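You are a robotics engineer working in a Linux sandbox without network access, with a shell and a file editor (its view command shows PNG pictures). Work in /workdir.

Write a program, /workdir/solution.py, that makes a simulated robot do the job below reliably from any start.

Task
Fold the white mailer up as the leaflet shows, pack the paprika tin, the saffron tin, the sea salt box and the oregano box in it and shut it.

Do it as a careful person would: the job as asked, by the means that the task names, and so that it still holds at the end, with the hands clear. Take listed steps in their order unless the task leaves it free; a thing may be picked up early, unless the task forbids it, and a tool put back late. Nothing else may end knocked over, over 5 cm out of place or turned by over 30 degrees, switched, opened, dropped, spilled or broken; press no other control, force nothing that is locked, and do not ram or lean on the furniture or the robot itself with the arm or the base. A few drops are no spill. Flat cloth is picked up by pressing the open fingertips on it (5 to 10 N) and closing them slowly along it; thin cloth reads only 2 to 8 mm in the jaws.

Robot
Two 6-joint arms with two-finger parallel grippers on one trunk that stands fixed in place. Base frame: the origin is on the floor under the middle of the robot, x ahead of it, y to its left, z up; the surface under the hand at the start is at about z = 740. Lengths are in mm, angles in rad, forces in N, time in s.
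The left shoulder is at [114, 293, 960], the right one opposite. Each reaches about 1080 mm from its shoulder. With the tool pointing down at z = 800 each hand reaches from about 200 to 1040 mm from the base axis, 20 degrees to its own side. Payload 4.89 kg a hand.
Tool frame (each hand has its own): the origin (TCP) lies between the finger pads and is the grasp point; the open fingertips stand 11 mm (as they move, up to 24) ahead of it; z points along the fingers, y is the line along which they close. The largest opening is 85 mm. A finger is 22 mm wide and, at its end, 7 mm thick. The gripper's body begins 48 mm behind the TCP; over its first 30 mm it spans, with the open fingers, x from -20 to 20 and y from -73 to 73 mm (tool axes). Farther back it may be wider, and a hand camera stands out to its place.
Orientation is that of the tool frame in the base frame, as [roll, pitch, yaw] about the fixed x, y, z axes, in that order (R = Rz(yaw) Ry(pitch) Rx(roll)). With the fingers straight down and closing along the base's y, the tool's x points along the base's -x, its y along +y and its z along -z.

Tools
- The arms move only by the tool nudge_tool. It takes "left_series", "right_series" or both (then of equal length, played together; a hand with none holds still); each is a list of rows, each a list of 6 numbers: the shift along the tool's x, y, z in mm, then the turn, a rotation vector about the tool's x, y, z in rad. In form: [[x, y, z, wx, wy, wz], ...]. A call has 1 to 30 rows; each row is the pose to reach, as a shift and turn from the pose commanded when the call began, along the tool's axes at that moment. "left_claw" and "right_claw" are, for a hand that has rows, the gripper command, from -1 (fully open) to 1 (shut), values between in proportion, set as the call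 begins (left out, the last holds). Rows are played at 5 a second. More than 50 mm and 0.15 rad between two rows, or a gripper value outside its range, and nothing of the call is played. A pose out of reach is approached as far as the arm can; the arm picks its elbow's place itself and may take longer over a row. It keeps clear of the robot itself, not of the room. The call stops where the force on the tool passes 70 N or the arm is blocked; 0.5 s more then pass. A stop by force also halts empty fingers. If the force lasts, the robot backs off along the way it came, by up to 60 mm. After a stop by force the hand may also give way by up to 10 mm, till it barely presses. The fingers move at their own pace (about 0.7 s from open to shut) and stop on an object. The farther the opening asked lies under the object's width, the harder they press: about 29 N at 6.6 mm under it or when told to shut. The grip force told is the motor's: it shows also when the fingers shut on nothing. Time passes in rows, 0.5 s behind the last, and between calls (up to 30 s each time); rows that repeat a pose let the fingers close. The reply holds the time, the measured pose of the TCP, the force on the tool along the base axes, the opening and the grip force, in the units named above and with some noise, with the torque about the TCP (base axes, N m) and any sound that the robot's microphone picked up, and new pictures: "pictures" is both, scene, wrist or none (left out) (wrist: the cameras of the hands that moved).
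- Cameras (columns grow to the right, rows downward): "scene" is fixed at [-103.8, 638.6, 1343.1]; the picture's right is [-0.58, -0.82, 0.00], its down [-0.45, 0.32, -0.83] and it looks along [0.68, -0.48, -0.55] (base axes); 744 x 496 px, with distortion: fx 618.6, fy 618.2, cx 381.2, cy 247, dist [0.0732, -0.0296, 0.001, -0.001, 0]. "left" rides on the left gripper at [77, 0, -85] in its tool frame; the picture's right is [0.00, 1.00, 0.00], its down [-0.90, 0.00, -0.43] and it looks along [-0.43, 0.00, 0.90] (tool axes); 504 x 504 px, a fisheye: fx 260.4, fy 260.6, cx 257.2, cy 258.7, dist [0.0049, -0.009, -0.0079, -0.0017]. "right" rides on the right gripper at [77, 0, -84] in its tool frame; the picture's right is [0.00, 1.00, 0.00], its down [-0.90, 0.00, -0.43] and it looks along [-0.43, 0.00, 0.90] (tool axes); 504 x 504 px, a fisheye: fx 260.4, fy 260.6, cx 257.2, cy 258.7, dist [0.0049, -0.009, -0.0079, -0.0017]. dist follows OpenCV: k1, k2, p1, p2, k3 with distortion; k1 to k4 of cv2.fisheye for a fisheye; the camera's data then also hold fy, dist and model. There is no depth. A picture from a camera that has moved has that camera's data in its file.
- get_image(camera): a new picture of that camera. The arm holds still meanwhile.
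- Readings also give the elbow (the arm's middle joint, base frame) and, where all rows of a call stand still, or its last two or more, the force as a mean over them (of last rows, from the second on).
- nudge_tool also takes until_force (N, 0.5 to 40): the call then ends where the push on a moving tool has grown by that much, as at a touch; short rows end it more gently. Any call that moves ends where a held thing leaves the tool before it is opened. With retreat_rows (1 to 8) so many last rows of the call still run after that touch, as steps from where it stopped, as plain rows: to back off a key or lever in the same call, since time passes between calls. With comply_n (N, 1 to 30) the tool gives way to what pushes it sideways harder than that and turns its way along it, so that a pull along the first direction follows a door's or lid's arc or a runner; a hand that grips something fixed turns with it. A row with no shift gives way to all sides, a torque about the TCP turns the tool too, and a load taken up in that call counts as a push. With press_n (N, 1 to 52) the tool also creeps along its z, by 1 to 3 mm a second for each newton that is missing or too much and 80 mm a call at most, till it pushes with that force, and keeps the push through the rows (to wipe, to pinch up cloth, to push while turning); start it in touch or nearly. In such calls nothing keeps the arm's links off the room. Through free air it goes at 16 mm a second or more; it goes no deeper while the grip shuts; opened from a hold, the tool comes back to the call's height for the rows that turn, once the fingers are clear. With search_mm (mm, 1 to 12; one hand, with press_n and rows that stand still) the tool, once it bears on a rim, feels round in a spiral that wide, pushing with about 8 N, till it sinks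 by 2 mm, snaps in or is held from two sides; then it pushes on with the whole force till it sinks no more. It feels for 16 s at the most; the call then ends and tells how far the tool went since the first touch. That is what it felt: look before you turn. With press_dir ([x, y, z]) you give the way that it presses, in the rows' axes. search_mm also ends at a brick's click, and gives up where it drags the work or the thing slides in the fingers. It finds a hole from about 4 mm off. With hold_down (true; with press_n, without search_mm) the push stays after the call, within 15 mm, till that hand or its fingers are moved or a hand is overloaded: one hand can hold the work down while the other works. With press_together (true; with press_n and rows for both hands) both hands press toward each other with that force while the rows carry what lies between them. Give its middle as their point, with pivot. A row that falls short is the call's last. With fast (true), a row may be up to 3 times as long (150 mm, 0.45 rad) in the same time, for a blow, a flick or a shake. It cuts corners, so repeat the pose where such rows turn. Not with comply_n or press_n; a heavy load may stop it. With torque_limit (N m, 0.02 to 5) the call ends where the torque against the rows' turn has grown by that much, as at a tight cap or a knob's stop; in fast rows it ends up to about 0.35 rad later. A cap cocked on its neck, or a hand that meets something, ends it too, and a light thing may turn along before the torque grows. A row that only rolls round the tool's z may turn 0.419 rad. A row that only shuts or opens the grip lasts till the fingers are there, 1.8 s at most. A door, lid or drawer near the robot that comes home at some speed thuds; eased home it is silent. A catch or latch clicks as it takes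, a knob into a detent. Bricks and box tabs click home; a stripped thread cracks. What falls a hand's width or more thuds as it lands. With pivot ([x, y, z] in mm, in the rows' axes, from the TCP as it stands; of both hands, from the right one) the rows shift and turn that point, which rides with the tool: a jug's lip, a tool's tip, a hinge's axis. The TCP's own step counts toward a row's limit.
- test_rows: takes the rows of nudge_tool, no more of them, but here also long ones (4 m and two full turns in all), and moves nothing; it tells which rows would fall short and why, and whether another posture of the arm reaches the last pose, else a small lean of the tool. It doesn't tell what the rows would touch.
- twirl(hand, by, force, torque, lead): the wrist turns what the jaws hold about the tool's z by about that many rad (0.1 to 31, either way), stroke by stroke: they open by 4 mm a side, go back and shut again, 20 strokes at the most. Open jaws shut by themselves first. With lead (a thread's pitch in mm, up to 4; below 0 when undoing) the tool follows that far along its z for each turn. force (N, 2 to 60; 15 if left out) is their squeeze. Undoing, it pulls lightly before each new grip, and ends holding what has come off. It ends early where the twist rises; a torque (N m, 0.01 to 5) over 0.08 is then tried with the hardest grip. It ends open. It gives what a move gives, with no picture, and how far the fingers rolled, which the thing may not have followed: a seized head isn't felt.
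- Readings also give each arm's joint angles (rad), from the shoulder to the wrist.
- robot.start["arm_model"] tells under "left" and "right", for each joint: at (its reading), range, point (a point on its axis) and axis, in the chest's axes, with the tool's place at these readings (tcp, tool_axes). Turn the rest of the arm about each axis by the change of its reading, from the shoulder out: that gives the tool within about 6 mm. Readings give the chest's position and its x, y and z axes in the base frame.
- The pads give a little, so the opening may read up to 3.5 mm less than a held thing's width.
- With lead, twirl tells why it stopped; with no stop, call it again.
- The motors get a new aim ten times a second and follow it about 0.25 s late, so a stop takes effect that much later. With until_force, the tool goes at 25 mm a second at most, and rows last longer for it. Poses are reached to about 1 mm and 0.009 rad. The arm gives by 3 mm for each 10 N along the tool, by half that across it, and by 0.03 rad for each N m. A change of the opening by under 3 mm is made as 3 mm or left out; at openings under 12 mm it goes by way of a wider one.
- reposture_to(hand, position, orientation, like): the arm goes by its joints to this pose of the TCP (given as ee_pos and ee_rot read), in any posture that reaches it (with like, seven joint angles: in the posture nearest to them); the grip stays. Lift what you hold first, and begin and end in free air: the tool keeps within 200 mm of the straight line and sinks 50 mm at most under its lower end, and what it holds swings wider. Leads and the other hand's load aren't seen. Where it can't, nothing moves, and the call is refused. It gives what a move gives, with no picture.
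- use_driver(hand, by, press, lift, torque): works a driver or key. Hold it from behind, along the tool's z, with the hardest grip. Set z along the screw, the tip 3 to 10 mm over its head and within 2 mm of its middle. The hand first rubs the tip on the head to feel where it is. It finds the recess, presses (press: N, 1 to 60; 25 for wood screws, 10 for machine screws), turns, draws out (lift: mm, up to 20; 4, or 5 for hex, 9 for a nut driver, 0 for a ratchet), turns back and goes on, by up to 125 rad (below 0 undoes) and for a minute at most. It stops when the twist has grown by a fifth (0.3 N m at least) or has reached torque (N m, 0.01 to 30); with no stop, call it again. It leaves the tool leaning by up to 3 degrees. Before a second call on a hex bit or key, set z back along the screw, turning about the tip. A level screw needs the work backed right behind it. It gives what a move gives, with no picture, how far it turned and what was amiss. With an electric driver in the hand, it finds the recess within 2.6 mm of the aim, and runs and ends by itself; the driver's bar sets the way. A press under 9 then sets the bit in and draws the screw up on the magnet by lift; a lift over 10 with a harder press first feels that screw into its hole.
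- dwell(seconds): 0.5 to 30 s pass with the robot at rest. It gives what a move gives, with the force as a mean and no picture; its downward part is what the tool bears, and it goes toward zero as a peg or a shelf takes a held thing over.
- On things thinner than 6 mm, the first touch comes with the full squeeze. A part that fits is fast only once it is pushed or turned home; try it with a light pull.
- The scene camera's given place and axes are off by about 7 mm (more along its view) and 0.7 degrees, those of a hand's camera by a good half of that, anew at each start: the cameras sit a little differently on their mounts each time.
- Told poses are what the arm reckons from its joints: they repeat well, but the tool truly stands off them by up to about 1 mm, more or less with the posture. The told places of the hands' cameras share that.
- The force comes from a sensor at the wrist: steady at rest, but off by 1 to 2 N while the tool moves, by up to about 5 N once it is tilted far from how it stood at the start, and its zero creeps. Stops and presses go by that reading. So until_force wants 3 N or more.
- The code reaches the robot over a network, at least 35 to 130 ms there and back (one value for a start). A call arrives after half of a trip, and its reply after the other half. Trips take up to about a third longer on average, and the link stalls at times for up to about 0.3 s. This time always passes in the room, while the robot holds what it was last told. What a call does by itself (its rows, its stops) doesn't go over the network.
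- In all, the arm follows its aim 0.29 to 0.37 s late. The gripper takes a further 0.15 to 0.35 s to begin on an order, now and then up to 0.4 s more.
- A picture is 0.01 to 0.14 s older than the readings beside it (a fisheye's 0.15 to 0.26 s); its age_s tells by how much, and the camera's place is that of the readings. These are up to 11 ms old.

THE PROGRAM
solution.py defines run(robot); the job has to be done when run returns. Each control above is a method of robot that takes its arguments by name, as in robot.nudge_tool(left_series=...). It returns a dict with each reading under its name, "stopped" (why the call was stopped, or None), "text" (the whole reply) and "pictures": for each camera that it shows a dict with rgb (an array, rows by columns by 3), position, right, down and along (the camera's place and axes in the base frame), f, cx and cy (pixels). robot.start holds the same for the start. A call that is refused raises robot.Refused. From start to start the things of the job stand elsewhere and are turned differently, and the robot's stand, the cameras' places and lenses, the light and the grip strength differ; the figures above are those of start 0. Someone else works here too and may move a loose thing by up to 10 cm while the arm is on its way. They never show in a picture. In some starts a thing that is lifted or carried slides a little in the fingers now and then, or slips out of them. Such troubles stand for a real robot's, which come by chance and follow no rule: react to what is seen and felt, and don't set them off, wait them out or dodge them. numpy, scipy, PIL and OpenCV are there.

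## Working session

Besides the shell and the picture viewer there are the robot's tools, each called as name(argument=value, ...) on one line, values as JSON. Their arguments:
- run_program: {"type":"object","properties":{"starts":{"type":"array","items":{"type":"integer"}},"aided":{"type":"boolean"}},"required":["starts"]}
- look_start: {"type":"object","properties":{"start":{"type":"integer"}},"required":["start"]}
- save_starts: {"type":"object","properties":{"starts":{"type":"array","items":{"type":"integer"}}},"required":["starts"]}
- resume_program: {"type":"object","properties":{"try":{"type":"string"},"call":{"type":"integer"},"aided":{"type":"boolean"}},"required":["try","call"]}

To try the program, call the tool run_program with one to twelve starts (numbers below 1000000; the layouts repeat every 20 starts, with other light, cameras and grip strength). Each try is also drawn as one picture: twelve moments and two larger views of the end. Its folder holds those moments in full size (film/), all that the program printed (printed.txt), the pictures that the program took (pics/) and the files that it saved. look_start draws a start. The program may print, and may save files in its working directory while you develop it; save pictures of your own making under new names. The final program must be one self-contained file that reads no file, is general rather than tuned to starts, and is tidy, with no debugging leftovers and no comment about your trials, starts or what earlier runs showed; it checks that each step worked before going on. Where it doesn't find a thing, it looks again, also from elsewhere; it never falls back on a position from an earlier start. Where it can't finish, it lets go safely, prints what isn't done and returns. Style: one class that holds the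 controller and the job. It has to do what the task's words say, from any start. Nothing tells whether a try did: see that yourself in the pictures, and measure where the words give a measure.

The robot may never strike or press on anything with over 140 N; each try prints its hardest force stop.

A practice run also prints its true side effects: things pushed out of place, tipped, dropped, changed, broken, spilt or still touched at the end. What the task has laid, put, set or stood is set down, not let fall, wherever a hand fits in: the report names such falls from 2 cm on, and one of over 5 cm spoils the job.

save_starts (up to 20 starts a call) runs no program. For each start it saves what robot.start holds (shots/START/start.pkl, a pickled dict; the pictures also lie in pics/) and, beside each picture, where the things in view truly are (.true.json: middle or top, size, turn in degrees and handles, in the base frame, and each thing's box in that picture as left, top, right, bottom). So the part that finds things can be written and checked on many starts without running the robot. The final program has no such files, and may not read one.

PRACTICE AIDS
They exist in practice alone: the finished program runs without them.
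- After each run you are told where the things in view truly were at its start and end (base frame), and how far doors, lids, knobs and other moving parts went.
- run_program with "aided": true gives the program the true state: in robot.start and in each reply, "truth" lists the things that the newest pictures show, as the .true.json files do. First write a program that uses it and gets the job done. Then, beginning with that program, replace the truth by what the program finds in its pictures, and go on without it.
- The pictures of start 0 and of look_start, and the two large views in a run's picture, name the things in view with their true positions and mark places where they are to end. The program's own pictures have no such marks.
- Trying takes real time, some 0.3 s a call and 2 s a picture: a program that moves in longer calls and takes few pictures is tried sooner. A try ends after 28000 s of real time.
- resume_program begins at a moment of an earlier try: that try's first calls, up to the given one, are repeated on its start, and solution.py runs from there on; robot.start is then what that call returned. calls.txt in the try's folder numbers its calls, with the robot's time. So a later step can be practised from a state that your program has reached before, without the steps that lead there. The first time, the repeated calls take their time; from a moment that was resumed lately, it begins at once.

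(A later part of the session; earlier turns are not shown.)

```bash
cd /workdir; cat src/g_shut.py src/h_work.py
```

```text
    # ------------------------------------------------------------------ packing

    def bring_over(self, hand, u):
        """Carries a thing low around the open lid and lifts it over the side wall. Tells whether it is still held."""
        tip, tool = self.pose(hand)
        way = [(vec(hand * max(hand * tip[0], 225), *tip[1:]), tool)] if tip[1] > 0 else []
        if not self.carry(hand, way + [(vec(hand * 225, 0, tip[2]), down())]):
            return False
        self.glance(-hand)
        over = GRIP_HEIGHT + 69
        way = (hand * 165, 0, tip[2]), (hand * 135, 0, over), (u, 0, over)
        return self.carry(hand, [(vec(*point), down()) for point in way])

    def put_in(self, hand, name):
        """Sets the held thing down in its place, and looks where it lies."""
        _, width, _, u, layer = THINGS[name]
        level = CARD + LAYER * layer
        held = self.level_of(name) or self.bring_over(hand, u)
        if held and self.carry(hand, [(vec(u, 0, self.pose(hand)[0][2]), down())], step=10):
            self.set_down(hand, width, level)
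        else:
            self.let_go(hand, width + 6)
            self.shift(hand, UP * 120)
        seen = self.inspect(hand, name, to_table(self.box, (u, 0, 115)), down(self.box[2]), level)
        if seen is None:
            self.find(name)
        else:
            self.things[name] = seen

    def in_place(self, name):
        """Whether a thing lies in its half of the mailer, out of the way of the lid's wing and flap."""
        length, width, _, u, _ = THINGS[name]
        corners = [(a * width / 2, b * length / 2, 0) for a in (-1, 1) for b in (-1, 1)]
        corners = from_table(self.box, to_table(self.things[name], corners)) * np.sign(u)
        return -3 < corners[:, 0].min() and corners[:, 0].max() < 72 and abs(corners[:, 1]).max() < 44

    def pack(self, name):
        for _ in range(8):
            hand, was_inside = self.hand_for(name), self.level_of(name)
            self.stand_by(-hand)
            if self.free_grip(name, anyhow=False) is None:
                self.park(name, self.around_tray(self.box))
            elif self.pick(hand, name):
                self.put_in(hand, name)
            if self.in_place(name) or was_inside and self.level_of(name):       # one try at setting it right will do
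                self.packed.append(name)
                return
        raise Trouble(f'the {name} could not be packed')

    # ------------------------------------------------------------------ shutting

    def crease_wings(self):
        """Pinches both wings and turns them in, then squeezes each against the lid so that it stays square."""
        lid = dict(self.angles)
        now = {s: lid['wing', s] for s in HANDS}

        def tool(s, slant):
            return axes((-s * cos(slant), -sin(slant), 0), (0, 0, s))

        def pinch(s, a, back=0):
            point = vec(s * 104, 166, CARD / 2) - tool(s, 80)[:, 2] * back
            return on_panel(('wing', s), {**lid, ('wing', s): a}, point, tool(s, 80))

        def astride(s, u, lift, v=160):
            return on_panel('lid', lid, (s * u, v, CARD / 2 + lift), tool(s, 55))

        def both(way, width=None, **options):
            self.play({s: way(s) for s in HANDS}, width, **options)

        both(lambda s: [(vec(s * 130, 50, 240), down(s * 90)), pinch(s, now[s], 60)], 24)
        both(lambda s: pinch(s, now[s]), step=12)
        both(lambda s: pinch(s, now[s]), 0, rest=5)
        both(lambda s: [pinch(s, a) for a in np.linspace(now[s], 105, 12)[1:]], rest=6)
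        both(lambda s: [pinch(s, a) for a in steps(105, 58, 10)])
        both(lambda s: pinch(s, 58), 20, rest=4)
        both(lambda s: pinch(s, 58, 50), step=12)
        both(lambda s: [astride(s, 135, 7, 215), astride(s, 125, 7)], 30)
        both(lambda s: astride(s, 62, 7), step=6)
        for width, lift in ((20, 5), (7, 2)):
            both(lambda s: astride(s, 60, lift), width, rest=8)
        both(lambda s: astride(s, 60, 7), 34, rest=4)
        both(lambda s: astride(s, 125, 7), step=8)
        both(lambda s: (vec(s * 170, 50, 230), down(s * 90, s * 20, 10)))

    def fold_wings(self):
        wings = [('wing', s) for s in HANDS]
        self.look(HANDS)
        self.crease_wings()
        self.look(HANDS, dict.fromkeys(wings, 93), dict.fromkeys(wings, (0, 110)))
        require(all(self.angles[wing] > 83 for wing in wings), 'a wing does not stay in')
        self.loose -= set(wings)

    def crease_flap(self):
        """Pinches the tuck flap and turns it past square."""
        lid, now, tool = self.angles['lid'], self.angles['flap'], axes((sin(40), -cos(40), 0), -UP)

        def at(a, back=0):
            angles = {**self.angles, 'lid': lid - (a - now) / 13.5, 'flap': a}
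            return on_panel('flap', angles, vec(-5, 227, CARD / 2) - tool[:, 2] * back, tool)

        self.move(LEFT, [(vec(-60, 40, 270), down(-90)), at(now, 70)], 24)
        self.move(LEFT, at(now), step=12)
        self.grip(LEFT, 0, rest=5)
        self.move(LEFT, [at(a) for a in steps(now, 108, 10)], rest=4)
        self.move(LEFT, [at(a) for a in steps(108, 58, 10)])
        self.grip(LEFT, 22)
        self.move(LEFT, at(58, 55), step=12)

    def hold_wall(self):
        self.hold(RIGHT, (76, -22, 61), down(90, 30), 30)

    def fold_flap(self):
        self.hold_wall()
        self.crease_flap()
        self.look([LEFT], {'flap': 55}, {'flap': (0, 80)})
        require(self.angles['flap'] > 42, 'the flap does not stay folded')

    @staticmethod
    def finger_on(name, angles, v, lean, width, side, gap=0):
        """The pose of jaws, open along v, whose front (side -1) or rear (side 1) finger bears on a panel's outside."""
        tool = down(-90, 0, lean)
        point, panel = on_panel(name, {'back': 90, **angles}, (0, v, 0))
        away, out = -panel[:, 2], side * vec(0, cos(lean), -sin(lean))
        return point - out * width / 2 + away * (gap - min(0, 7 * out @ away, (14 * out - 8 * tool[:, 2]) @ away)), tool

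    def by_flap(self, lid, gap=0):
        """The front finger on the flap draws the lid over."""
        flap = np.interp(lid, (-30, 0, 14, 34), (55, 62, 69, 85))
        lean = np.interp(lid, (-30, 0, 34), (30, 22, 2))
        point, tool = self.finger_on('flap', {'lid': lid, 'flap': flap}, 232, lean, 44, -1, gap)
        return point, tool @ turn((0, 1, 0), np.interp(lid, (-30, 0), (-18, 0)))     # the slant spares the arm's reach

    def by_corner(self, lid, width=36, reach=27):
        """One finger drives the lid while the other keeps the flap bent enough to pass behind the front wall."""
        flap = np.interp(lid, (34, 45, 55, 62, 70), (85, 98, 110, 112, 108))
        along_lid, along_flap = vec(sin(lid), -cos(lid)), vec(-sin(lid + flap), cos(lid + flap))
        front = reach + CARD / 2 * sin(flap / 2) / cos(flap / 2)
        foot = along_lid @ along_flap * front
        span = along_lid * (foot + np.sqrt(foot ** 2 - front ** 2 + width ** 2)) - along_flap * front
        lean = -np.degrees(np.arctan2(span[1], span[0]))
        point, tool = self.finger_on('flap', {'lid': lid, 'flap': flap}, 204.2 + reach, lean, width, -1)
        return point + (0, 5, 0), tool

    def tuck(self):
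        """Draws the lid over and leads its flap in behind the front wall, with the other hand behind the box."""
        leaning_back = self.angles['lid'] < 8
        if leaning_back:
            self.hold_wall()
        point, tool = self.by_flap(-30, 15)
        self.move(LEFT, [(vec(-40, 20, 260), down(-90)), (point + (0, -10, 55), tool), (point, tool)], 44)
        self.move(LEFT, [self.by_flap(a) for a in steps(-35, 14, 6)], step=12)
        if leaning_back:
            self.release(RIGHT)
        self.move(RIGHT, self.aim((0, 0, 40), 340, 80, 55))
        self.move(LEFT, [self.by_flap(a) for a in steps(14, 34, 5)], step=8, rest=2)
        self.angles.update(lid=31, flap=84)
        seen = self.measure([self.snap(s) for s in HANDS], {'lid': (-30, 40)})
        require(seen and self.angles['lid'] > 22, 'the lid did not come over')
        tool = down(90, 15, 35)
        way = [(vec(*point), tool) for point in ((60, 100, 110), (0, 80, 50), (0, 66, 40))]
        self.move(RIGHT, [(vec(150, 70, 160), down(90, 25, 10))] + way)
        self.move(RIGHT, (vec(0, 53, 40), tool), step=2, rest=2)
        self.nudge_box(0, -3)                                   # it now lies against that finger
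        self.move(LEFT, self.by_corner(34), 36, rest=3)
        self.move(LEFT, [self.by_corner(a) for a in steps(34, 69, 4)], step=5)
        self.move(LEFT, [self.finger_on('lid', {'lid': a}, 168.6, lean, 36, 1)
                         for a, lean in ((71, -20), (73, -5), (76, 0), (80, 0), (85, 5), (90, 5))], step=3)
        self.press(LEFT, 8, rest=10)
        home = self.tip(LEFT)[2] < 57.5
        self.release(LEFT, 80)
        self.move(RIGHT, [(vec(0, 85, 55), tool), (vec(60, 100, 130), tool)])
        return home

    def shut(self):
        home = self.angles['lid'] > 83 or self.tuck()
        self.loose.clear()
        sprung = [{'lid': lid, 'flap': flap} for lid in range(-30, 80, 4) for flap in (45, 60, 100)]
        self.look(HANDS, {'lid': 91, 'flap': 88}, cases=sprung)
        require(home and self.angles['lid'] > 83, 'the flap did not go in')

    # ------------------------------------------------------------------ the job

    def retire(self):
        """Sets down what is held, lets go of the mailer and lifts both hands clear."""
        for hand in sorted(HANDS, key=lambda hand: hand in self.holding):
            try:
                self.take_measured(hand)
                if hand == self.laden:
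                    self.set_down(hand, self.opening(hand))
                if hand in self.holding:
                    self.release(hand)
                tip, tool = self.pose(hand)
                if tip[2] < 200:
                    self.grip(hand, min(85, self.opening(hand) + 12))
                    back = tip - tool[:, 2] * 50
                    self.move(hand, [(back, tool), (vec(*back[:2], max(back[2], 220)), tool)], step=15, roughly=True)
            except Trouble as trouble:
                print(f'The {NAME[hand]} hand could not be lifted clear: {trouble}.')

    def plan(self):
        """The steps in their order: name, action, and the creases that it may leave at any angle if it breaks off."""
        plan = [('finding the blank', self.survey, None), ('making room', self.make_room, []),
                ('the front wall', self.fold_front, ['front']),
                ('the back wall', self.fold_back, ['back', 'lid', ('back ear', RIGHT)])]
        for s in (RIGHT, LEFT):
            plan += [(f'the {NAME[s]} ears', partial(self.fold_ears, s), [('back ear', s), ('front ear', s)])]
        for s, walls in ((RIGHT, ['front', 'back']), (LEFT, [])):
            outer, top, inner = ('outer', s), ('top', s), ('inner', s)
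            plan += [(f'the {NAME[s]} side strip', partial(self.lift_side, s), [outer, inner]),
                     (f'the {NAME[s]} side wall', partial(self.lock_side, s), walls + [outer, top, inner])]
        plan += [(f'packing the {name}', partial(self.pack, name), []) for name in THINGS]
        return plan + [("the lid's wings", self.fold_wings, [('wing', s) for s in HANDS]),
                       ('the tuck flap', self.fold_flap, ['lid', 'flap']),
                       ('shutting the lid', self.shut, ['lid', 'flap'])]

    def attempt(self, name, action, creases):
        """Does one step and tells whether it is done. After trouble it lets go, looks anew and tries again."""
        for number in range(4):
            self.retrying = number > 0
            try:
                if self.retrying and creases is not None:
                    self.look(HANDS, scans={crease: (-50 if crease == 'lid' else 0, 100) for crease in creases})
                action()
                return True
            except (Trouble, ValueError) as trouble:
                print(f'Trouble with {name}: {trouble}.')
                self.retire()
        return False

    def work(self):
        plan = self.plan()
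        for number, step in enumerate(plan):
            if not self.attempt(*step):
                print(f'Not done: {", ".join(step[0] for step in plan[number:])}.')
                return
        print('The mailer is folded, packed and shut.')
```

```bash
cd /workdir; cat src/a_head.py src/b_move.py
```

```text
"""Folds a roll-end mailer from its flat blank, packs four things in it and shuts it.

Lengths are in mm and angles in degrees. Two frames are used, both with z = 0 on the table top:
  table frame: u to the robot's right, v ahead of it;
  box frame:   origin in the middle of the mailer's floor, u along its front wall, v toward its lid.
A pose is (point between the fingertips, tool axes as columns). A hand is named by the sign of u on its side.
"""
from functools import partial

import cv2
import numpy as np
from scipy.ndimage import distance_transform_edt, map_coordinates
from scipy.optimize import least_squares
from scipy.spatial.transform import Rotation

LEFT, RIGHT = -1, 1
HANDS = (LEFT, RIGHT)
NAME = {LEFT: 'left', RIGHT: 'right'}
TABLE_Z = 740.0
TABLE = np.zeros(3)                 # a frame is given as (u, v, turn) in the table frame
UP = np.array([0.0, 0.0, 1.0])
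CARD = 2.7                          # thickness of the board; creases turn about its middle
LAYER = 18.5                        # height of one layer of things
GRIP_HEIGHT = 8.0                   # of the fingertips over the underside of a thing that they take
WRIST, NEAREST = 260.0, 286.0       # the wrist's distance from the fingertips, and its least from the shoulder's axis
PALE = np.array([-0.5, 0.5, 0.5], np.float32)   # a mix of r, g, b that sets white board, also in shade, off from wood
MAP_STEP = 4.0
MAP = np.stack(np.meshgrid(np.arange(-640, 640, MAP_STEP), np.arange(120, 1120, MAP_STEP), indexing='ij'), -1)

# name: length, width, height, and its place in the box (u, layer), in packing order
THINGS = {
    'paprika tin': (64, 40, 19, -26, 0),
    'saffron tin': (52, 36, 17, 29, 0),
    'sea salt box': (62, 40, 19, 29, 1),
    'oregano box': (64, 40, 18, -26, 1),
}


def blank_panels():
    """name: (parent, point on the crease, outward direction, convex outline), all in the flat blank."""
    panels = {
        'floor': (None, None, None, [(-88.3, -51.5), (88.3, -51.5), (88.3, 51.5), (-88.3, 51.5)]),
        'front': ('floor', (0, -51.5), (0, -1), [(-85, -51.5), (-85, -104.7), (85, -104.7), (85, -51.5)]),
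        'back': ('floor', (0, 51.5), (0, 1), [(-85, 51.5), (-85, 104.6), (85, 104.6), (85, 51.5)]),
        'lid': ('back', (0, 104.6), (0, 1), [(-77, 104.6), (-77, 204.2), (77, 204.2), (77, 104.6)]),
        'flap': ('lid', (0, 204.2), (0, 1), [(-72.7, 204.2), (-72.7, 234), (-67.5, 246.5), (-55, 251.7),
                                             (55, 251.7), (67.5, 246.5), (72.7, 234), (72.7, 204.2)]),
    }
    ear = [(85, 54.3), (128, 54.3), (132.6, 58.5), (132.6, 86.9), (107.5, 101.2), (85, 102.5)]
    for s in HANDS:
        for name, parent, outline in (
                ('outer', 'floor', [(88.3, -53.1), (141.2, -53.1), (141.2, 53.1), (88.3, 53.1)]),
                ('top', ('outer', s), [(141.2, -51), (148, -49), (148, 49), (141.2, 51)]),
                ('inner', ('top', s), [(148, -49), (199.6, -46.1), (199.6, 46.1), (148, 49)]),
                ('back ear', 'back', ear),
                ('front ear', 'front', [(u, -v) for u, v in ear]),
                ('wing', 'lid', [(77, 107), (100, 117.5), (113, 132), (121.2, 150), (121.2, 182.5), (77, 197.7)])):
            panels[name, s] = (parent, (s * outline[0][0], 0), (s, 0), [(s * u, v) for u, v in outline])
    return panels


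PANELS = blank_panels()
FLAT = {name: 0.0 for name in PANELS}
BALANCE = np.array([0.0, 48.0, 0.0])    # the flat blank's centre of mass
# pairs of opposite inside corners of the blank's outline: two fingertips that stand there cage it
NOOKS = np.array([[(-s * 132.6, -53.1, 0), (s * u, v, 0)] for s in HANDS for u, v in ((132.6, 53.1), (77, 197.7))])


def sin(a):
    return np.sin(np.radians(a))


def cos(a):
    return np.cos(np.radians(a))


def vec(*xyz):
    return np.array(xyz, float)


def unit(a):
    return a / np.linalg.norm(a, axis=-1, keepdims=True)


def wrap(a, period=360):
    return (a + period / 2) % period - period / 2


def steps(a, b, size):
    """Evenly spaced values from just after a up to b."""
    return np.linspace(a, b, int(abs(b - a) / size) + 2)[1:]


def turn(axis, a):
    k = np.array([[0, -axis[2], axis[1]], [axis[2], 0, -axis[0]], [-axis[1], axis[0], 0]], float)
    return np.eye(3) + sin(a) * k + (1 - cos(a)) * k @ k


def axes(z, y):
    """Tool axes with the fingers along z, closing along y."""
    z, y = vec(*z), vec(*y)
    return np.column_stack([np.cross(y, z), y, z])


def down(spin=0.0, lean_u=0.0, lean_v=0.0):
    """Fingers down and camera toward -v, spun about the vertical, then the wrist leant toward +u and +v."""
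    return turn((0, 1, 0), lean_u) @ turn((1, 0, 0), -lean_v) @ turn(UP, spin) @ axes(-UP, (-1, 0, 0))


def way_round(start, end):
    """The rotation vector (rad, tool axes) from one tool attitude to another that does not pass the wrist's stop."""
    rotvec = Rotation.from_matrix(start.T @ end).as_rotvec()
    a, b = (Rotation.from_matrix(tool @ down().T).as_quat() for tool in (start, end))
    angle = np.linalg.norm(rotvec)
    return rotvec * (1 - 2 * np.pi / angle) if angle > 1.5 and a @ b * a[3] * b[3] < 0 else rotvec


def to_table(frame, points):
    return np.asarray(points, float) @ turn(UP, frame[2]).T + (frame[0], frame[1], 0)


def from_table(frame, points):
    return (np.asarray(points, float) - (frame[0], frame[1], 0)) @ turn(UP, frame[2])


def fold(angles):
    """name: (rotation, shift) that takes each panel from the flat blank to its place at these crease angles."""
    placed = {'floor': (np.eye(3), np.zeros(3))}
    for name, (parent, point, out, _) in PANELS.items():
        if parent:
            rot, shift = placed[parent]
            own, pivot = turn((out[1], -out[0], 0), angles.get(name, 0)), vec(*point, CARD / 2)
            placed[name] = rot @ own, shift + rot @ (pivot - own @ pivot)
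    return placed


def on_panel(name, angles, point, tool=np.eye(3)):
    """A pose given in the flat blank, carried along with a panel."""
    rot, shift = fold(angles)[name]
    return rot @ vec(*point) + shift, rot @ tool


def finger_reach(width):
    """How far the fingertips stand ahead of the TCP at this opening."""
    return np.sqrt(57.5 ** 2 - (width / 2 - 5.7) ** 2) - 33.1


def hand_balls(tip, tool, width):
    """Balls that enclose a hand at this pose: their middles and radii. The first 13 are the gripper's."""
    w, balls = width / 2, [(0, 0, -90, 36)]
    for s in HANDS:
        balls += [(0, s * (w + 6), z, 15) for z in (-5, -17, -29)]
        balls += [(0, s * (w + 15), -47, 22), (0, s * (w / 2 + 42), -70, 22), (0, s * 55, -92, 24)]
    balls = np.array(balls + [(75, 0, -118, 40)] + [(0, 0, z, 58) for z in range(-130, -320, -30)])
    return tip + balls[:, :3] @ tool.T, balls[:, 3]


def rim_points():
    """Points along all panels' outlines in the flat blank: their panels' numbers, places and directions."""
    rims = []
    for number, (name, (_, _, _, outline)) in enumerate(PANELS.items()):
        for a, b in zip(outline, outline[1:] + outline[:1]):
            a, b = vec(*a, 0), vec(*b, 0)
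            for k in np.linspace(0, 1, int(np.linalg.norm(b - a) / 4) + 1)[1:-1]:
                p = a + (b - a) * k
                if not (name == 'front' and abs(p[0]) < 13 or name[0] == 'inner' and abs(p[1]) < 12):   # notch, tab
                    rims.append((number, p, unit(b - a)))
    return tuple(map(np.array, zip(*rims)))


def panel_planes(outline):
    """The planes that bound a panel: their outward normals, their offsets, and which are white (faces and creases)."""
    corners = np.c_[outline, np.zeros(len(outline))]
    normals = unit(np.cross(np.roll(corners, -1, 0) - corners, UP))
    normals *= np.sign(((corners - corners.mean(0)) * normals).sum(1))[:, None]
    beyond = (corners + np.roll(corners, -1, 0) + normals)[:, :2] / 2
    creases = [any(cv2.pointPolygonTest(np.float32(other[3]), tuple(point), False) > 0 for other in PANELS.values())
               for point in beyond]
    return np.vstack([UP, -UP, normals]), np.r_[CARD, 0, (normals * corners).sum(1)], np.r_[True, True, creases]


RIM_PANEL, RIM_POINT, RIM_ALONG = rim_points()
PLANES = [panel_planes(panel[3]) for panel in PANELS.values()]


def place_rims(angles, numbers, flat):
    rots, shifts = map(np.array, zip(*fold(angles).values()))
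    return np.einsum('nij,nj->ni', rots[numbers], flat) + shifts[numbers]


def cell(points):
    """The map's cells under these points, as an index."""
    index = np.round((np.asarray(points)[..., :2] - MAP[0, 0]) / MAP_STEP).astype(int)
    index = np.clip(index, 0, np.array(MAP.shape[:2]) - 1)
    return index[..., 0], index[..., 1]


def blobs(mask):
    """The convex outlines of a mask's patches, in cells, the largest first."""
    outlines = cv2.findContours(mask.astype(np.uint8), cv2.RETR_EXTERNAL, cv2.CHAIN_APPROX_SIMPLE)[0]
    return sorted((cv2.convexHull(outline) for outline in outlines), key=cv2.contourArea, reverse=True)


def patch(frame, half_u, half_v):
    """The map's cells that a rectangle covers."""
    local = (MAP - frame[:2]) @ turn(UP, frame[2])[:2, :2]
    return (abs(local[..., 0]) <= half_u) & (abs(local[..., 1]) <= half_v)


def overlap(a, size_a, b, size_b):
    """Whether two rectangles overlap, each given by its frame and its size along u and v."""
    first, second = ((tuple(map(float, frame[:2])), tuple(map(float, size)), float(frame[2]))
                     for frame, size in ((a, size_a), (b, size_b)))
    return cv2.rotatedRectangleIntersection(first, second)[0] != cv2.INTERSECT_NONE


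def distance_to(mask):
    return distance_transform_edt(~mask) * MAP_STEP if mask.any() else np.full(mask.shape, 1e3)


class Trouble(Exception):
    """A step did not work."""


def require(condition, complaint):
    if not condition:
        raise Trouble(complaint)


class MailerJob:
    def __init__(self, robot):
        self.robot = robot
        self.reply = robot.start
        self.tcp, self.tool, self.width = {}, {}, {}        # as last commanded, in the table frame
        for hand in HANDS:
            self.take_measured(hand)
            self.width[hand] = min(85.0, self.opening(hand))
        self.mount = {hand: np.zeros(6) for hand in HANDS}  # each camera's turn (rad) and shift on its mount
        self.white = {hand: np.full(3, 200.0) for hand in HANDS}
        self.box = TABLE.copy()
        self.angles = dict(FLAT)
        self.loose = set()                                  # the creases that are neither flat nor locked
        self.on_table = self.to_leaflet = None              # maps of the distance to the table's edge and the leaflet
        self.things = {}                                    # name: (u, v, turn of its long side), table frame
        self.packed = []
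        self.laden = None                                   # the hand that holds a thing
        self.holding = {}                                   # hand: where it holds the mailer down
        self.clicks = 0                                     # heard so far
        self.retrying = False
        self.shoulder = {hand: self.from_base(robot.start['arm_model'][NAME[hand]]['point'][0])[:2] for hand in HANDS}

    # ------------------------------------------------------------------ readings and moves

    @staticmethod
    def from_base(v, point=False):
        return vec(-v[1], v[0], v[2] - (TABLE_Z if point else 0))

    def measured(self, hand):
        rot = Rotation.from_euler('xyz', self.reply[NAME[hand] + '_ee_rot']).as_matrix()
        return self.from_base(self.reply[NAME[hand] + '_ee_pos'], True), turn(UP, 90) @ rot

    def take_measured(self, hand):
        self.tcp[hand], self.tool[hand] = self.measured(hand)

    def nudge_box(self, u, v):
        """Notes that the mailer has been pushed along its own axes."""
        self.box = np.r_[to_table(self.box, (u, v, 0))[:2], self.box[2]]

    def opening(self, hand):
        return self.reply[NAME[hand] + '_width']

    def force(self, hand):
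        """The force on the tool, in the box frame."""
        force = self.reply.get(NAME[hand] + '_mean force', self.reply[NAME[hand] + '_force'])
        return self.from_base(force) @ turn(UP, self.box[2])

    def tip(self, hand):
        """Where the fingertips are, in the box frame."""
        tcp, tool = self.measured(hand)
        return from_table(self.box, tcp + tool[:, 2] * finger_reach(self.opening(hand)))

    def pose(self, hand, frame=None):
        """The pose last commanded."""
        frame = self.box if frame is None else frame
        tip = self.tcp[hand] + self.tool[hand][:, 2] * finger_reach(self.width[hand])
        return from_table(frame, tip), turn(UP, -frame[2]) @ self.tool[hand]

    def plan_rows(self, ways, frame, step, rest):
        """TCP poses, as many for each hand, that lead through the hands' ways in even steps."""
        legs = max(len(way) for way in ways.values())
        rows = {hand: [(self.tcp[hand], self.tool[hand])] for hand in ways}
        for i in range(legs):
            goals = {}
            for hand, way in ways.items():
                tip, tool = way[min(i, len(way) - 1)]
                tool = turn(UP, frame[2]) @ tool
                p, r = rows[hand][-1]
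                shift = to_table(frame, tip) - tool[:, 2] * finger_reach(self.width[hand]) - p
                goals[hand] = p, r, shift, way_round(r, tool)
            n = max(int(max(np.linalg.norm(d) / step, np.linalg.norm(w) / 0.12)) + 1 for _, _, d, w in goals.values())
            for hand, (p, r, d, w) in goals.items():
                rows[hand] += [(p + d * k / n, r @ Rotation.from_rotvec(w * k / n).as_matrix())
                               for k in range(1, n + 1)]
        return {hand: way[1:] + way[-1:] * rest for hand, way in rows.items()}

    def play(self, ways, width=None, frame=None, step=30.0, rest=1, carrying=False, roughly=False, **options):
        """Moves the hands along their ways (hand: pose or list of poses). Tells whether a touch or a slip ended it."""
        ways = {hand: way if isinstance(way, list) else [way] for hand, way in ways.items()}
        if width is not None:
            for hand in ways:
                self.width[hand] = width
                options[NAME[hand] + '_claw'] = float(1 - 2 * width / 85)
        rows = self.plan_rows(ways, self.box if frame is None else frame, step, rest)
        done, total = 0, len(next(iter(rows.values())))
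        while done < total:
            for hand, way in rows.items():
                p0, r0 = self.tcp[hand], self.tool[hand]
                options[NAME[hand] + '_series'] = [
                    np.r_[r0.T @ (p - p0), Rotation.from_matrix(r0.T @ r).as_rotvec()].tolist()
                    for p, r in way[done:done + 30]]
            try:
                self.reply = self.robot.nudge_tool(**options)
            except self.robot.Refused as refusal:
                raise Trouble(f'a move was refused: {refusal}')
            self.clicks += 'click' in self.reply['text']
            stop = self.reply['stopped']
            for hand, way in rows.items():
                self.tcp[hand], self.tool[hand] = way[min(done + 30, total) - 1]
                miss = np.linalg.norm(self.measured(hand)[0] - self.tcp[hand])
                short = 'out of reach' in self.reply['text'] and miss > 1.5
                if stop or short or 'press_n' in options:
                    self.take_measured(hand)
                if short and not roughly:
                    stop = stop or 'a pose was out of reach'
            if not stop:
                done += 30
            elif 'as much as was asked' in stop or (carrying and 'held thing' in stop):
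                return True
            elif 'held thing' in stop:          # a panel has sprung out of the fingers, which does no harm
                gaps = [[np.linalg.norm(p - self.tcp[hand]) + 200 * np.linalg.norm(r - self.tool[hand])
                         for p, r in way[done:done + 30]] for hand, way in rows.items()]
                done += int(np.sum(gaps, 0).argmin())
            else:
                raise Trouble(f'the arm was stopped: {stop}')
        return False

    def move(self, hand, way, width=None, **options):
        return self.play({hand: way}, width, **options)

    def shift(self, hand, by, width=None, **options):
        tip, tool = self.pose(hand)
        return self.move(hand, (tip + by, tool), width, **options)

    def grip(self, hand, width, rest=4):
        """Sets the opening; the fingertips keep their depth."""
        self.shift(hand, 0, width, rest=rest)

    def lower(self, hand, depth, force=4.0, step=1.5):
        """Lowers the hand till it touches something, and tells whether it did."""
        return self.shift(hand, -UP * depth, step=step, until_force=force)

    def press(self, hand, force, rest=6, **options):
        tip, tool = self.pose(hand)
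        self.move(hand, (tip, tool), rest=rest, press_n=force, press_dir=(-UP @ tool).tolist(), **options)

    def hold(self, hand, point, tool, force):
        """Keeps the mailer pressed to the table with shut fingers; the other hand sees that they are in place."""
        if hand in self.holding:
            if self.holding[hand] == point:
                return
            self.release(hand)
        for _ in range(3):
            self.move(hand, [(vec(*point[:2], z), tool) for z in (120, 70)], 0)
            if not self.move(hand, (vec(*point) + UP * 8, tool), step=5, until_force=8) and self.lower(hand, 16):
                self.press(hand, force, rest=8, hold_down=True)
                self.holding[hand] = point
                self.look([-hand])
                if np.linalg.norm(self.tip(hand)[:2] - point[:2]) < 12:
                    return
            self.release(hand, 90)
            self.look(HANDS)
        raise Trouble('the mailer could not be held down')

    def release(self, hand, height=40):
        """Ends a push straight upward, so that the mailer is not dragged."""
        self.holding.pop(hand, None)
        self.shift(hand, UP * height, step=10, rest=2)
        self.take_measured(hand)
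```

```bash
cd /workdir; cat src/c_see.py src/d_survey.py
```

```text
    # ------------------------------------------------------------------ cameras

    def snap(self, hand):
        """A picture from a hand's camera, with what is needed to measure in it."""
        picture = self.robot.get_image(camera=NAME[hand])['pictures'][NAME[hand]]
        rgb = np.asarray(picture['rgb'], np.float32)
        view = {
            'hand': hand, 'rgb': rgb, 'light': cv2.GaussianBlur(rgb @ PALE, (0, 0), 0.6),
            'position': self.from_base(picture['position'], True),
            'axes': np.column_stack([self.from_base(picture[k]) for k in ('right', 'down', 'along')]),
            'f': vec(picture['f'], picture.get('fy', picture['f'])), 'centre': vec(picture['cx'], picture['cy']),
            'dist': vec(*picture.get('dist', [0] * 4)),
        }
        view['clear'] = self.clear_pixels(view)
        return view

    def camera(self, view):
        mount = self.mount[view['hand']]
        return view['position'] + view['axes'] @ mount[3:], view['axes'] @ Rotation.from_rotvec(mount[:3]).as_matrix()

    def project(self, view, points):
        position, rot = self.camera(view)
        local = (points - position) @ rot
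        radius = np.hypot(local[..., 0], local[..., 1]) + 1e-9
        angle = np.arctan2(radius, local[..., 2])
        scale = angle * np.polyval(np.r_[view['dist'][::-1], 1], np.minimum(angle, 1.2) ** 2) / radius
        return view['centre'] + view['f'] * local[..., :2] * scale[..., None]

    def clear_pixels(self, view):
        """Marks the pixels inside the lens's circle that no gripper covers."""
        rows, columns = view['light'].shape
        clear = np.zeros((rows, columns), np.uint8)
        cv2.circle(clear, (columns // 2, rows // 2), rows // 2 - 10, 1, -1)
        position = self.camera(view)[0]
        for hand in HANDS:
            (tcp, tool), width = self.measured(hand), self.opening(hand)
            balls = list(zip(*hand_balls(tcp + tool[:, 2] * finger_reach(width), tool, width)))
            for middle, radius in balls[:13] if hand == view['hand'] else balls:
                size = view['f'][0] * np.arcsin(min(1, radius / np.linalg.norm(middle - position)))
                cv2.circle(clear, tuple(int(k) for k in self.project(view, middle)), int(size * 1.05) + 3, 0, -1)
        return clear

    @staticmethod
    def sample(image, pixels):
        return map_coordinates(image, [pixels[..., 1], pixels[..., 0]], order=1)

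    def from_above(self, view, grid, height):
        """The picture laid on a level grid, and where it is clear."""
        pixels = self.project(view, np.dstack([grid, np.full(grid.shape[:2], height)])).astype(np.float32)
        clear = cv2.remap(view['clear'], pixels, None, cv2.INTER_NEAREST) > 0
        return cv2.remap(view['rgb'], pixels, None, cv2.INTER_LINEAR), clear

    @staticmethod
    def aim(target, distance, bearing, slant):
        """The pose from which a hand's camera sees the target beside the fingers. Bearing 0 is from the front."""
        tool = turn(UP, bearing) @ down(0, 0, 8 - slant)
        camera = vec(*target) + distance * turn(UP, bearing) @ vec(0, -sin(slant), cos(slant))
        return camera + tool @ (-77, 0, 109), tool

    # ------------------------------------------------------------------ measuring the mailer

    @staticmethod
    def first_hit(placed, origin, rays):
        """For each ray: the number of the first panel that it meets (or -1), and how white that face should look."""
        nearest, seen, whiteness = np.full(len(rays), np.inf), np.full(len(rays), -1), np.zeros(len(rays))
        for number, ((rot, shift), (normals, offsets, white)) in enumerate(zip(placed.values(), PLANES)):
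            rate = rays @ rot @ normals.T + 1e-12
            reach = (offsets - normals @ ((origin - shift) @ rot)) / rate
            entries = np.where(rate < 0, reach, -np.inf)
            entry = entries.max(1)
            hit = (entry > 0) & (entry < np.where(rate > 0, reach, np.inf).min(1)) & (entry < nearest)
            lit = np.where(normals @ rot[2] > 0.2, 1, 0.25)
            nearest[hit], seen[hit], whiteness[hit] = entry[hit], number, (white * lit)[entries[hit].argmax(1)]
        return seen, whiteness

    def rims(self, view, box, angles):
        """Points where this view should show white board against a cut edge or the table.

        Gives their panels' numbers, places in the flat blank, pixels, directions to the dark side and weights.
        """
        numbers, flat = np.tile(RIM_PANEL, 2), np.vstack([RIM_POINT, RIM_POINT + UP * CARD])
        points = place_rims(angles, numbers, flat)
        along = place_rims(angles, numbers, flat + np.tile(RIM_ALONG, (2, 1))) - points
        pixels = self.project(view, to_table(box, points))
        keep = self.sample(view['clear'], pixels) > 0
        numbers, flat, points, along, pixels = (x[keep] for x in (numbers, flat, points, along, pixels))
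        placed, origin = fold(angles), from_table(box, self.camera(view)[0])
        rays = unit(points - origin)
        across = unit(np.cross(rays, along)) / view['f'][0]
        hits = [self.first_hit(placed, origin, rays + k * across) for k in (-1.5, -0.5, 0.5, 1.5)]
        seen, whiteness = map(np.array, zip(*hits))
        white = whiteness > 0
        keep = (white[0] == white[1]) & (white[1] != white[2]) & (white[2] == white[3]) & (seen[1:3] == numbers).any(0)
        normal = unit(self.project(view, to_table(box, points + along * 0.1)) - pixels)[:, ::-1] * (1, -1)
        beside = self.project(view, to_table(box, origin + (rays + across) * 100)) - pixels
        normal *= (np.sign((normal * beside).sum(1)) * np.where(white[0], 1, -1))[:, None]
        return numbers[keep], flat[keep], pixels[keep], normal[keep], whiteness.max(0)[keep]

    def find_edges(self, view, pixels, normal, reach):
        """The best step from light to dark along each normal: its offset in pixels, and whether there is one."""
        offsets = np.arange(-reach - 0.75, reach + 0.8, 0.25)
        light = self.sample(view['light'], pixels[:, None] + normal[:, None] * offsets[:, None])
        fall = (light[:, :-6] - light[:, 6:]) / (self.white[view['hand']] @ PALE)
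        offsets = offsets[3:-3]
        peaks = np.zeros_like(fall)
        peaks[:, 1:-1] = fall[:, 1:-1] * ((fall[:, 1:-1] >= fall[:, :-2]) & (fall[:, 1:-1] >= fall[:, 2:]))
        best = (peaks * (1 - 0.5 * (offsets / reach) ** 2)).argmax(1)
        return offsets[best], peaks[np.arange(len(best)), best] > 0.06

    def fit(self, views, free=(), reaches=(8, 5, 3, 2), calibrate=False):
        """Fits the box pose, the free creases and, if asked, the cameras' mounts to the edges in the views."""
        free = list(free)
        start = np.r_[self.box, [self.angles[n] for n in free]]
        spread = np.r_[10, 10, 5, [10] * len(free)]
        if calibrate:
            start = np.r_[start, np.zeros(12)]
            spread = np.r_[spread, [0.006, 0.006, 0.006, 3, 3, 3] * 2]

        def adopt(x):
            x = start + x * spread
            self.box = x[:3]
            self.angles.update(zip(free, x[3:]))
            if calibrate:
                self.mount = {LEFT: x[-12:-6], RIGHT: x[-6:]}

        def misses(x):
            adopt(x)
            result = [x]
            for view, numbers, flat, target, normal in matches:
                points = to_table(self.box, place_rims(self.angles, numbers, flat))
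                result.append(((self.project(view, points) - target) * normal).sum(1))
            return np.concatenate(result)

        x, bounds = np.zeros(len(start)), np.full(len(start), np.inf)
        bounds[3:3 + len(free)] = 1.2
        if calibrate:
            x[-12:] = np.r_[self.mount[LEFT], self.mount[RIGHT]] / spread[-12:]
        for reach in reaches:
            matches = []
            for view in views:
                numbers, flat, pixels, normal, _ = self.rims(view, self.box, self.angles)
                offset, found = self.find_edges(view, pixels, normal, reach)
                target = pixels + normal * offset[:, None]
                matches.append((view, numbers[found], flat[found], target[found], normal[found]))
            x = least_squares(misses, x, bounds=(-bounds, bounds), loss='cauchy', f_scale=reach / 3,
                              max_nfev=15, xtol=1e-4).x
            adopt(x)

    def support(self, views, angles, slack):
        """How many rim points lie on an edge in the views, and the weight of those that do not."""
        hits = misses = 0
        for view in views:
            _, _, pixels, normal, weight = self.rims(view, self.box, angles)
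            offset, found = self.find_edges(view, pixels, normal, slack + 1)
            found &= abs(offset) <= slack
            hits, misses = hits + found.sum(), misses + weight[~found].sum()
        return hits, misses

    def agreement(self, views):
        hits, misses = self.support(views, self.angles, 1.0)
        return hits / max(hits + misses, 60)

    def choose(self, views, cases):
        """Adopts the case (crease: angle) that the views bear out best."""
        self.angles.update(max(cases, key=lambda case: np.subtract(*self.support(views, {**self.angles, **case}, 2.0))))

    def search_box(self, views, radius, swing):
        """Moves the box pose to where its rims have the most contrast, for a mailer that has been pushed."""
        shifts = np.arange(-radius, radius + 1, 5.0)
        shifts = np.stack(np.meshgrid(shifts, shifts, [0.0]), -1).reshape(-1, 1, 3)
        spins = np.arange(-swing, swing + 1, 4.0)
        contrast = np.zeros((len(spins), len(shifts)))
        for view in views:
            numbers, flat, _, normal, _ = (x[::3] for x in self.rims(view, self.box, self.angles))
            points = place_rims(self.angles, numbers, flat)
            light = np.minimum(view['light'] / (self.white[view['hand']] @ PALE), 0.55)
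            for i, spin in enumerate(spins):
                pixels = self.project(view, to_table(self.box + UP * spin, points) + shifts)
                step = self.sample(light, pixels - 3.5 * normal) - self.sample(light, pixels + 3.5 * normal)
                contrast[i] += (step * self.sample(view['clear'], pixels)).sum(1)
        i, k = np.unravel_index(contrast.argmax(), contrast.shape)
        self.box = self.box + shifts[k, 0] + UP * spins[i]

    def measure(self, views, scans=None, cases=()):
        """Measures the mailer and tells whether it was seen.

        Cases are shapes that it may have instead of the expected one.
        Scans (crease: range) name creases that may stand at any angle.
        """
        box, angles, results = self.box, self.angles, []
        free = [name for name in PANELS if name in self.loose]
        for radius, swing in ((0, 0), (30, 12), (110, 32)):
            self.box, self.angles = box.copy(), dict(angles)
            if radius:
                self.search_box(views, radius, swing)
            if cases:
                self.choose(views, [{}, *cases])
            if scans:
                self.fit(views, [name for name in free if name not in scans], (6, 3))
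                for name, (low, high) in scans.items():
                    self.choose(views, [{}] + [{name: a} for a in range(low, high + 1, 4)])
            self.fit(views, free)
            results.append((self.agreement(views), self.box, self.angles))
            if results[-1][0] > 0.7:
                break
        quality, self.box, self.angles = max(results, key=lambda result: result[0])
        if quality < 0.52:
            self.box, self.angles = box, angles
        return quality >= 0.52

    def look(self, hands, expect=None, scans=None, cases=()):
        """Takes the hands to where they see the whole mailer, and measures it; from elsewhere too, if that fails."""
        self.angles.update(expect or {})
        self.loose.update(scans or {})
        for distance, bearing, slant in ((300, 65, 40), (380, 45, 35), (380, 90, 45)):
            poses = {s: self.aim((*self.box[:2], 20), distance, s * bearing, slant) for s in hands}
            self.play(poses, 0, TABLE, rest=3, roughly=True)
            if self.measure([self.snap(s) for s in HANDS], scans, cases):
                return
        raise Trouble('the mailer was lost from sight')

    def glance(self, hand):
        """Measures the mailer anew if a hand that stands by sees that it has been moved."""
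        box = self.box
        moved = not self.measure([self.snap(hand)]) or abs(self.box - box).max() > 5
        if moved:
            self.look([hand])
        else:
            self.box = box

    def stand_by(self, hand):
        """Takes a hand out of the other one's way, with its camera on the mailer."""
        self.move(hand, self.aim((*self.box[:2], 20), 420, hand * 75, 48), 0, frame=TABLE, rest=2)

    def find_flat_blank(self, views):
        """Matches the flat blank's outline, at every turn, against the views laid on the table."""
        layers = []
        for view in views:
            rgb, clear = self.from_above(view, MAP, CARD)
            blue = rgb[..., 2] / np.percentile(rgb[clear, 2], 97)
            layers.append(np.where(clear, np.clip(blue * 4 - 2.2, -1, 1), np.nan))
        seen = ~np.isnan(layers).all(0)
        white = np.zeros(seen.shape, np.float32)
        white[seen] = np.nanmedian(np.array(layers)[:, seen], 0)
        half, best = 72, (0.0, None)
        white = cv2.copyMakeBorder(white, *[half] * 4, cv2.BORDER_CONSTANT, value=0)
        for spin in range(-180, 180, 3):
            shape = self.blank_mask(vec(0, 0, spin), -half * MAP_STEP, (2 * half + 1,) * 2)
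            ring = cv2.dilate(shape, np.ones((11, 11))) - shape
            template = (shape / shape.sum() - ring / ring.sum()).astype(np.float32)
            score = cv2.matchTemplate(white, template, cv2.TM_CCORR) / 2
            if score.max() > best[0]:
                best = score.max(), vec(*MAP[np.unravel_index(score.argmax(), score.shape)], spin)
        return best[1] if best[0] > 0.45 else None

    @staticmethod
    def blank_mask(box, corner=MAP[0, 0], shape=MAP.shape[:2]):
        mask = np.zeros(shape, np.uint8)
        for _, _, _, outline in PANELS.values():
            cells = (to_table(box, np.c_[outline, np.zeros(len(outline))])[:, :2] - corner) / MAP_STEP
            cv2.fillConvexPoly(mask, np.round(cells[:, ::-1] * 16).astype(np.int32), 1, shift=4)
        return mask

    # ------------------------------------------------------------------ survey

    def overview(self, u, v, lean):
        """Both cameras' views of the table from high above."""
        self.play({s: (vec(s * u, v, 300), down(0, 0, lean)) for s in HANDS}, 0, frame=TABLE, rest=3)
        return [self.snap(s) for s in HANDS]

    def survey(self):
        """Finds the blank, and calibrates the cameras on its outline."""
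        views = self.overview(260, 640, -25) + self.overview(260, 480, 0)
        box = self.find_flat_blank(views)
        for place in ((120, 600, 0), (420, 600, 0)):
            if box is None:
                views += self.overview(*place)
                box = self.find_flat_blank(views)
        if box is None:
            raise Trouble('the blank was not found')
        self.box = box
        middle = to_table(box, BALANCE)
        for distance, bearing, slant, aside in ((330, 15, 25, 130), (340, 50, 38, 20),
                                                (270, 95, 15, 130), (330, 90, 45, 0)):
            poses = {s: self.aim(middle + (s * aside, 0, 0), distance, s * bearing, slant) for s in HANDS}
            self.play(poses, frame=TABLE, rest=3)
            views += [self.snap(s) for s in HANDS]
        for s in HANDS:
            shots = [self.from_above(view, MAP, CARD) for view in views if view['hand'] == s]
            self.white[s] = np.median(np.vstack([rgb[clear & (self.blank_mask(box) > 0)] for rgb, clear in shots]), 0)
        self.fit(views, reaches=(12, 8, 5, 3, 2), calibrate=True)
        if self.agreement(views) < 0.75:
            raise Trouble('the cameras could not be calibrated on the blank')
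        self.map_table(views)
        self.things = self.spot(views)

    def map_table(self, views):
        """Maps the table top by its wood's colour, and the leaflet as the large white thing on it."""
        layers = []
        for view in views:
            rgb, clear = self.from_above(view, MAP, 0)
            position = self.camera(view)[0]
            clear &= np.linalg.norm(MAP - position[:2], axis=-1) < 2 * position[2]
            layers.append(np.ma.masked_array(rgb / self.white[view['hand']], ~np.dstack([clear] * 3)))
        usual, darkest = np.ma.median(np.ma.stack(layers), 0).filled(0), np.ma.stack(layers).min(0).filled(0)
        to_blank = distance_to(self.blank_mask(self.box) > 0)
        redness = (usual[..., 0] - usual[..., 1]) / (usual[..., 0] + usual[..., 1] + 1e-6)
        beside = (to_blank > 10) & (to_blank < 50)
        wood = abs(redness / np.median(redness[beside]) - 1.1) < 0.45
        wood &= usual[..., 0] > 0.55 * np.median(usual[beside, 0])
        wood = cv2.morphologyEx(wood.astype(np.uint8), cv2.MORPH_OPEN, np.ones((3, 3)))
        wide = np.vstack([hull for hull in blobs(wood) if cv2.contourArea(hull) > 1000])
        table = cv2.fillConvexPoly(np.zeros_like(wood), cv2.convexHull(wide), 1) > 0
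        self.on_table = distance_to(~np.pad(table[1:-1, 1:-1], 1))
        white = table & (darkest[..., 2] > 0.45) & (to_blank > 6)
        leaflet = np.zeros_like(wood)
        for hull in blobs(cv2.morphologyEx(white.astype(np.uint8), cv2.MORPH_CLOSE, np.ones((3, 3)))):
            if cv2.contourArea(hull) > 400:
                cv2.fillConvexPoly(leaflet, hull, 1)
        self.to_leaflet = distance_to(leaflet > 0)

    # ------------------------------------------------------------------ the four things

    def colours(self, view, grid, height):
        """For each thing, where the view shows its colour. Glare adds white, which these differences leave out."""
        rgb, clear = self.from_above(view, grid, height)
        r, g, b = np.moveaxis(rgb / self.white[view['hand']], -1, 0)
        masks = {
            'paprika tin': (r - g) - 2 * abs(g - b) > 0.1 + 0.12 * g,
            'saffron tin': (g - b - 0.8 * abs(r - g) > 0.1) & (r > g),
            'sea salt box': b - np.maximum(r, g) > 0.04 + 0.06 * b,
            'oregano box': np.minimum(g - r, g - b) > 0.03 + 0.04 * g,
        }
        return {name: mask & clear for name, mask in masks.items()}

    def spot(self, views, around=None, level=0.0):
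        """The things that lie at this level: their footprints are what their outlines at top and bottom share."""
        if around is None:
            step, corner, shape = 2.0, MAP[0, 0], np.array(MAP.shape[:2]) * 2
        else:
            step, corner, shape = 1.0, around[:2] - 150, (300, 300)
        grid = corner + step * np.moveaxis(np.indices(shape), 0, -1)
        joiner = cv2.getStructuringElement(cv2.MORPH_ELLIPSE, (int(9 / step) | 1,) * 2)
        best = {}
        for view in views:
            bottom, top = self.colours(view, grid, level), self.colours(view, grid, level + 18)
            for name, (length, width, *_) in THINGS.items():
                shared = np.ones(shape, bool)
                for mask in (bottom[name], top[name]):
                    filled = np.zeros(shape, np.uint8)
                    for hull in blobs(cv2.morphologyEx(mask.astype(np.uint8), cv2.MORPH_CLOSE, joiner))[:4]:
                        cv2.fillConvexPoly(filled, hull, 1)
                    shared &= filled > 0
                for hull in blobs(shared)[:4]:
                    a, b, c, _ = cv2.boxPoints(cv2.minAreaRect(hull))[:, ::-1] * step + corner
                    short, long = sorted((b - a, c - b), key=np.linalg.norm)
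                    misfit = np.hypot(np.linalg.norm(long) - length, np.linalg.norm(short) - width)
                    misfit += np.linalg.norm(self.camera(view)[0][:2] - (a + c) / 2) / 80
                    if misfit < best.get(name, (14,))[0] and self.on_table[cell((a + c) / 2)] > 0:
                        best[name] = misfit, np.r_[(a + c) / 2, wrap(np.degrees(np.arctan2(-long[0], long[1])), 180)]
        return {name: place for name, (_, place) in best.items()}
```

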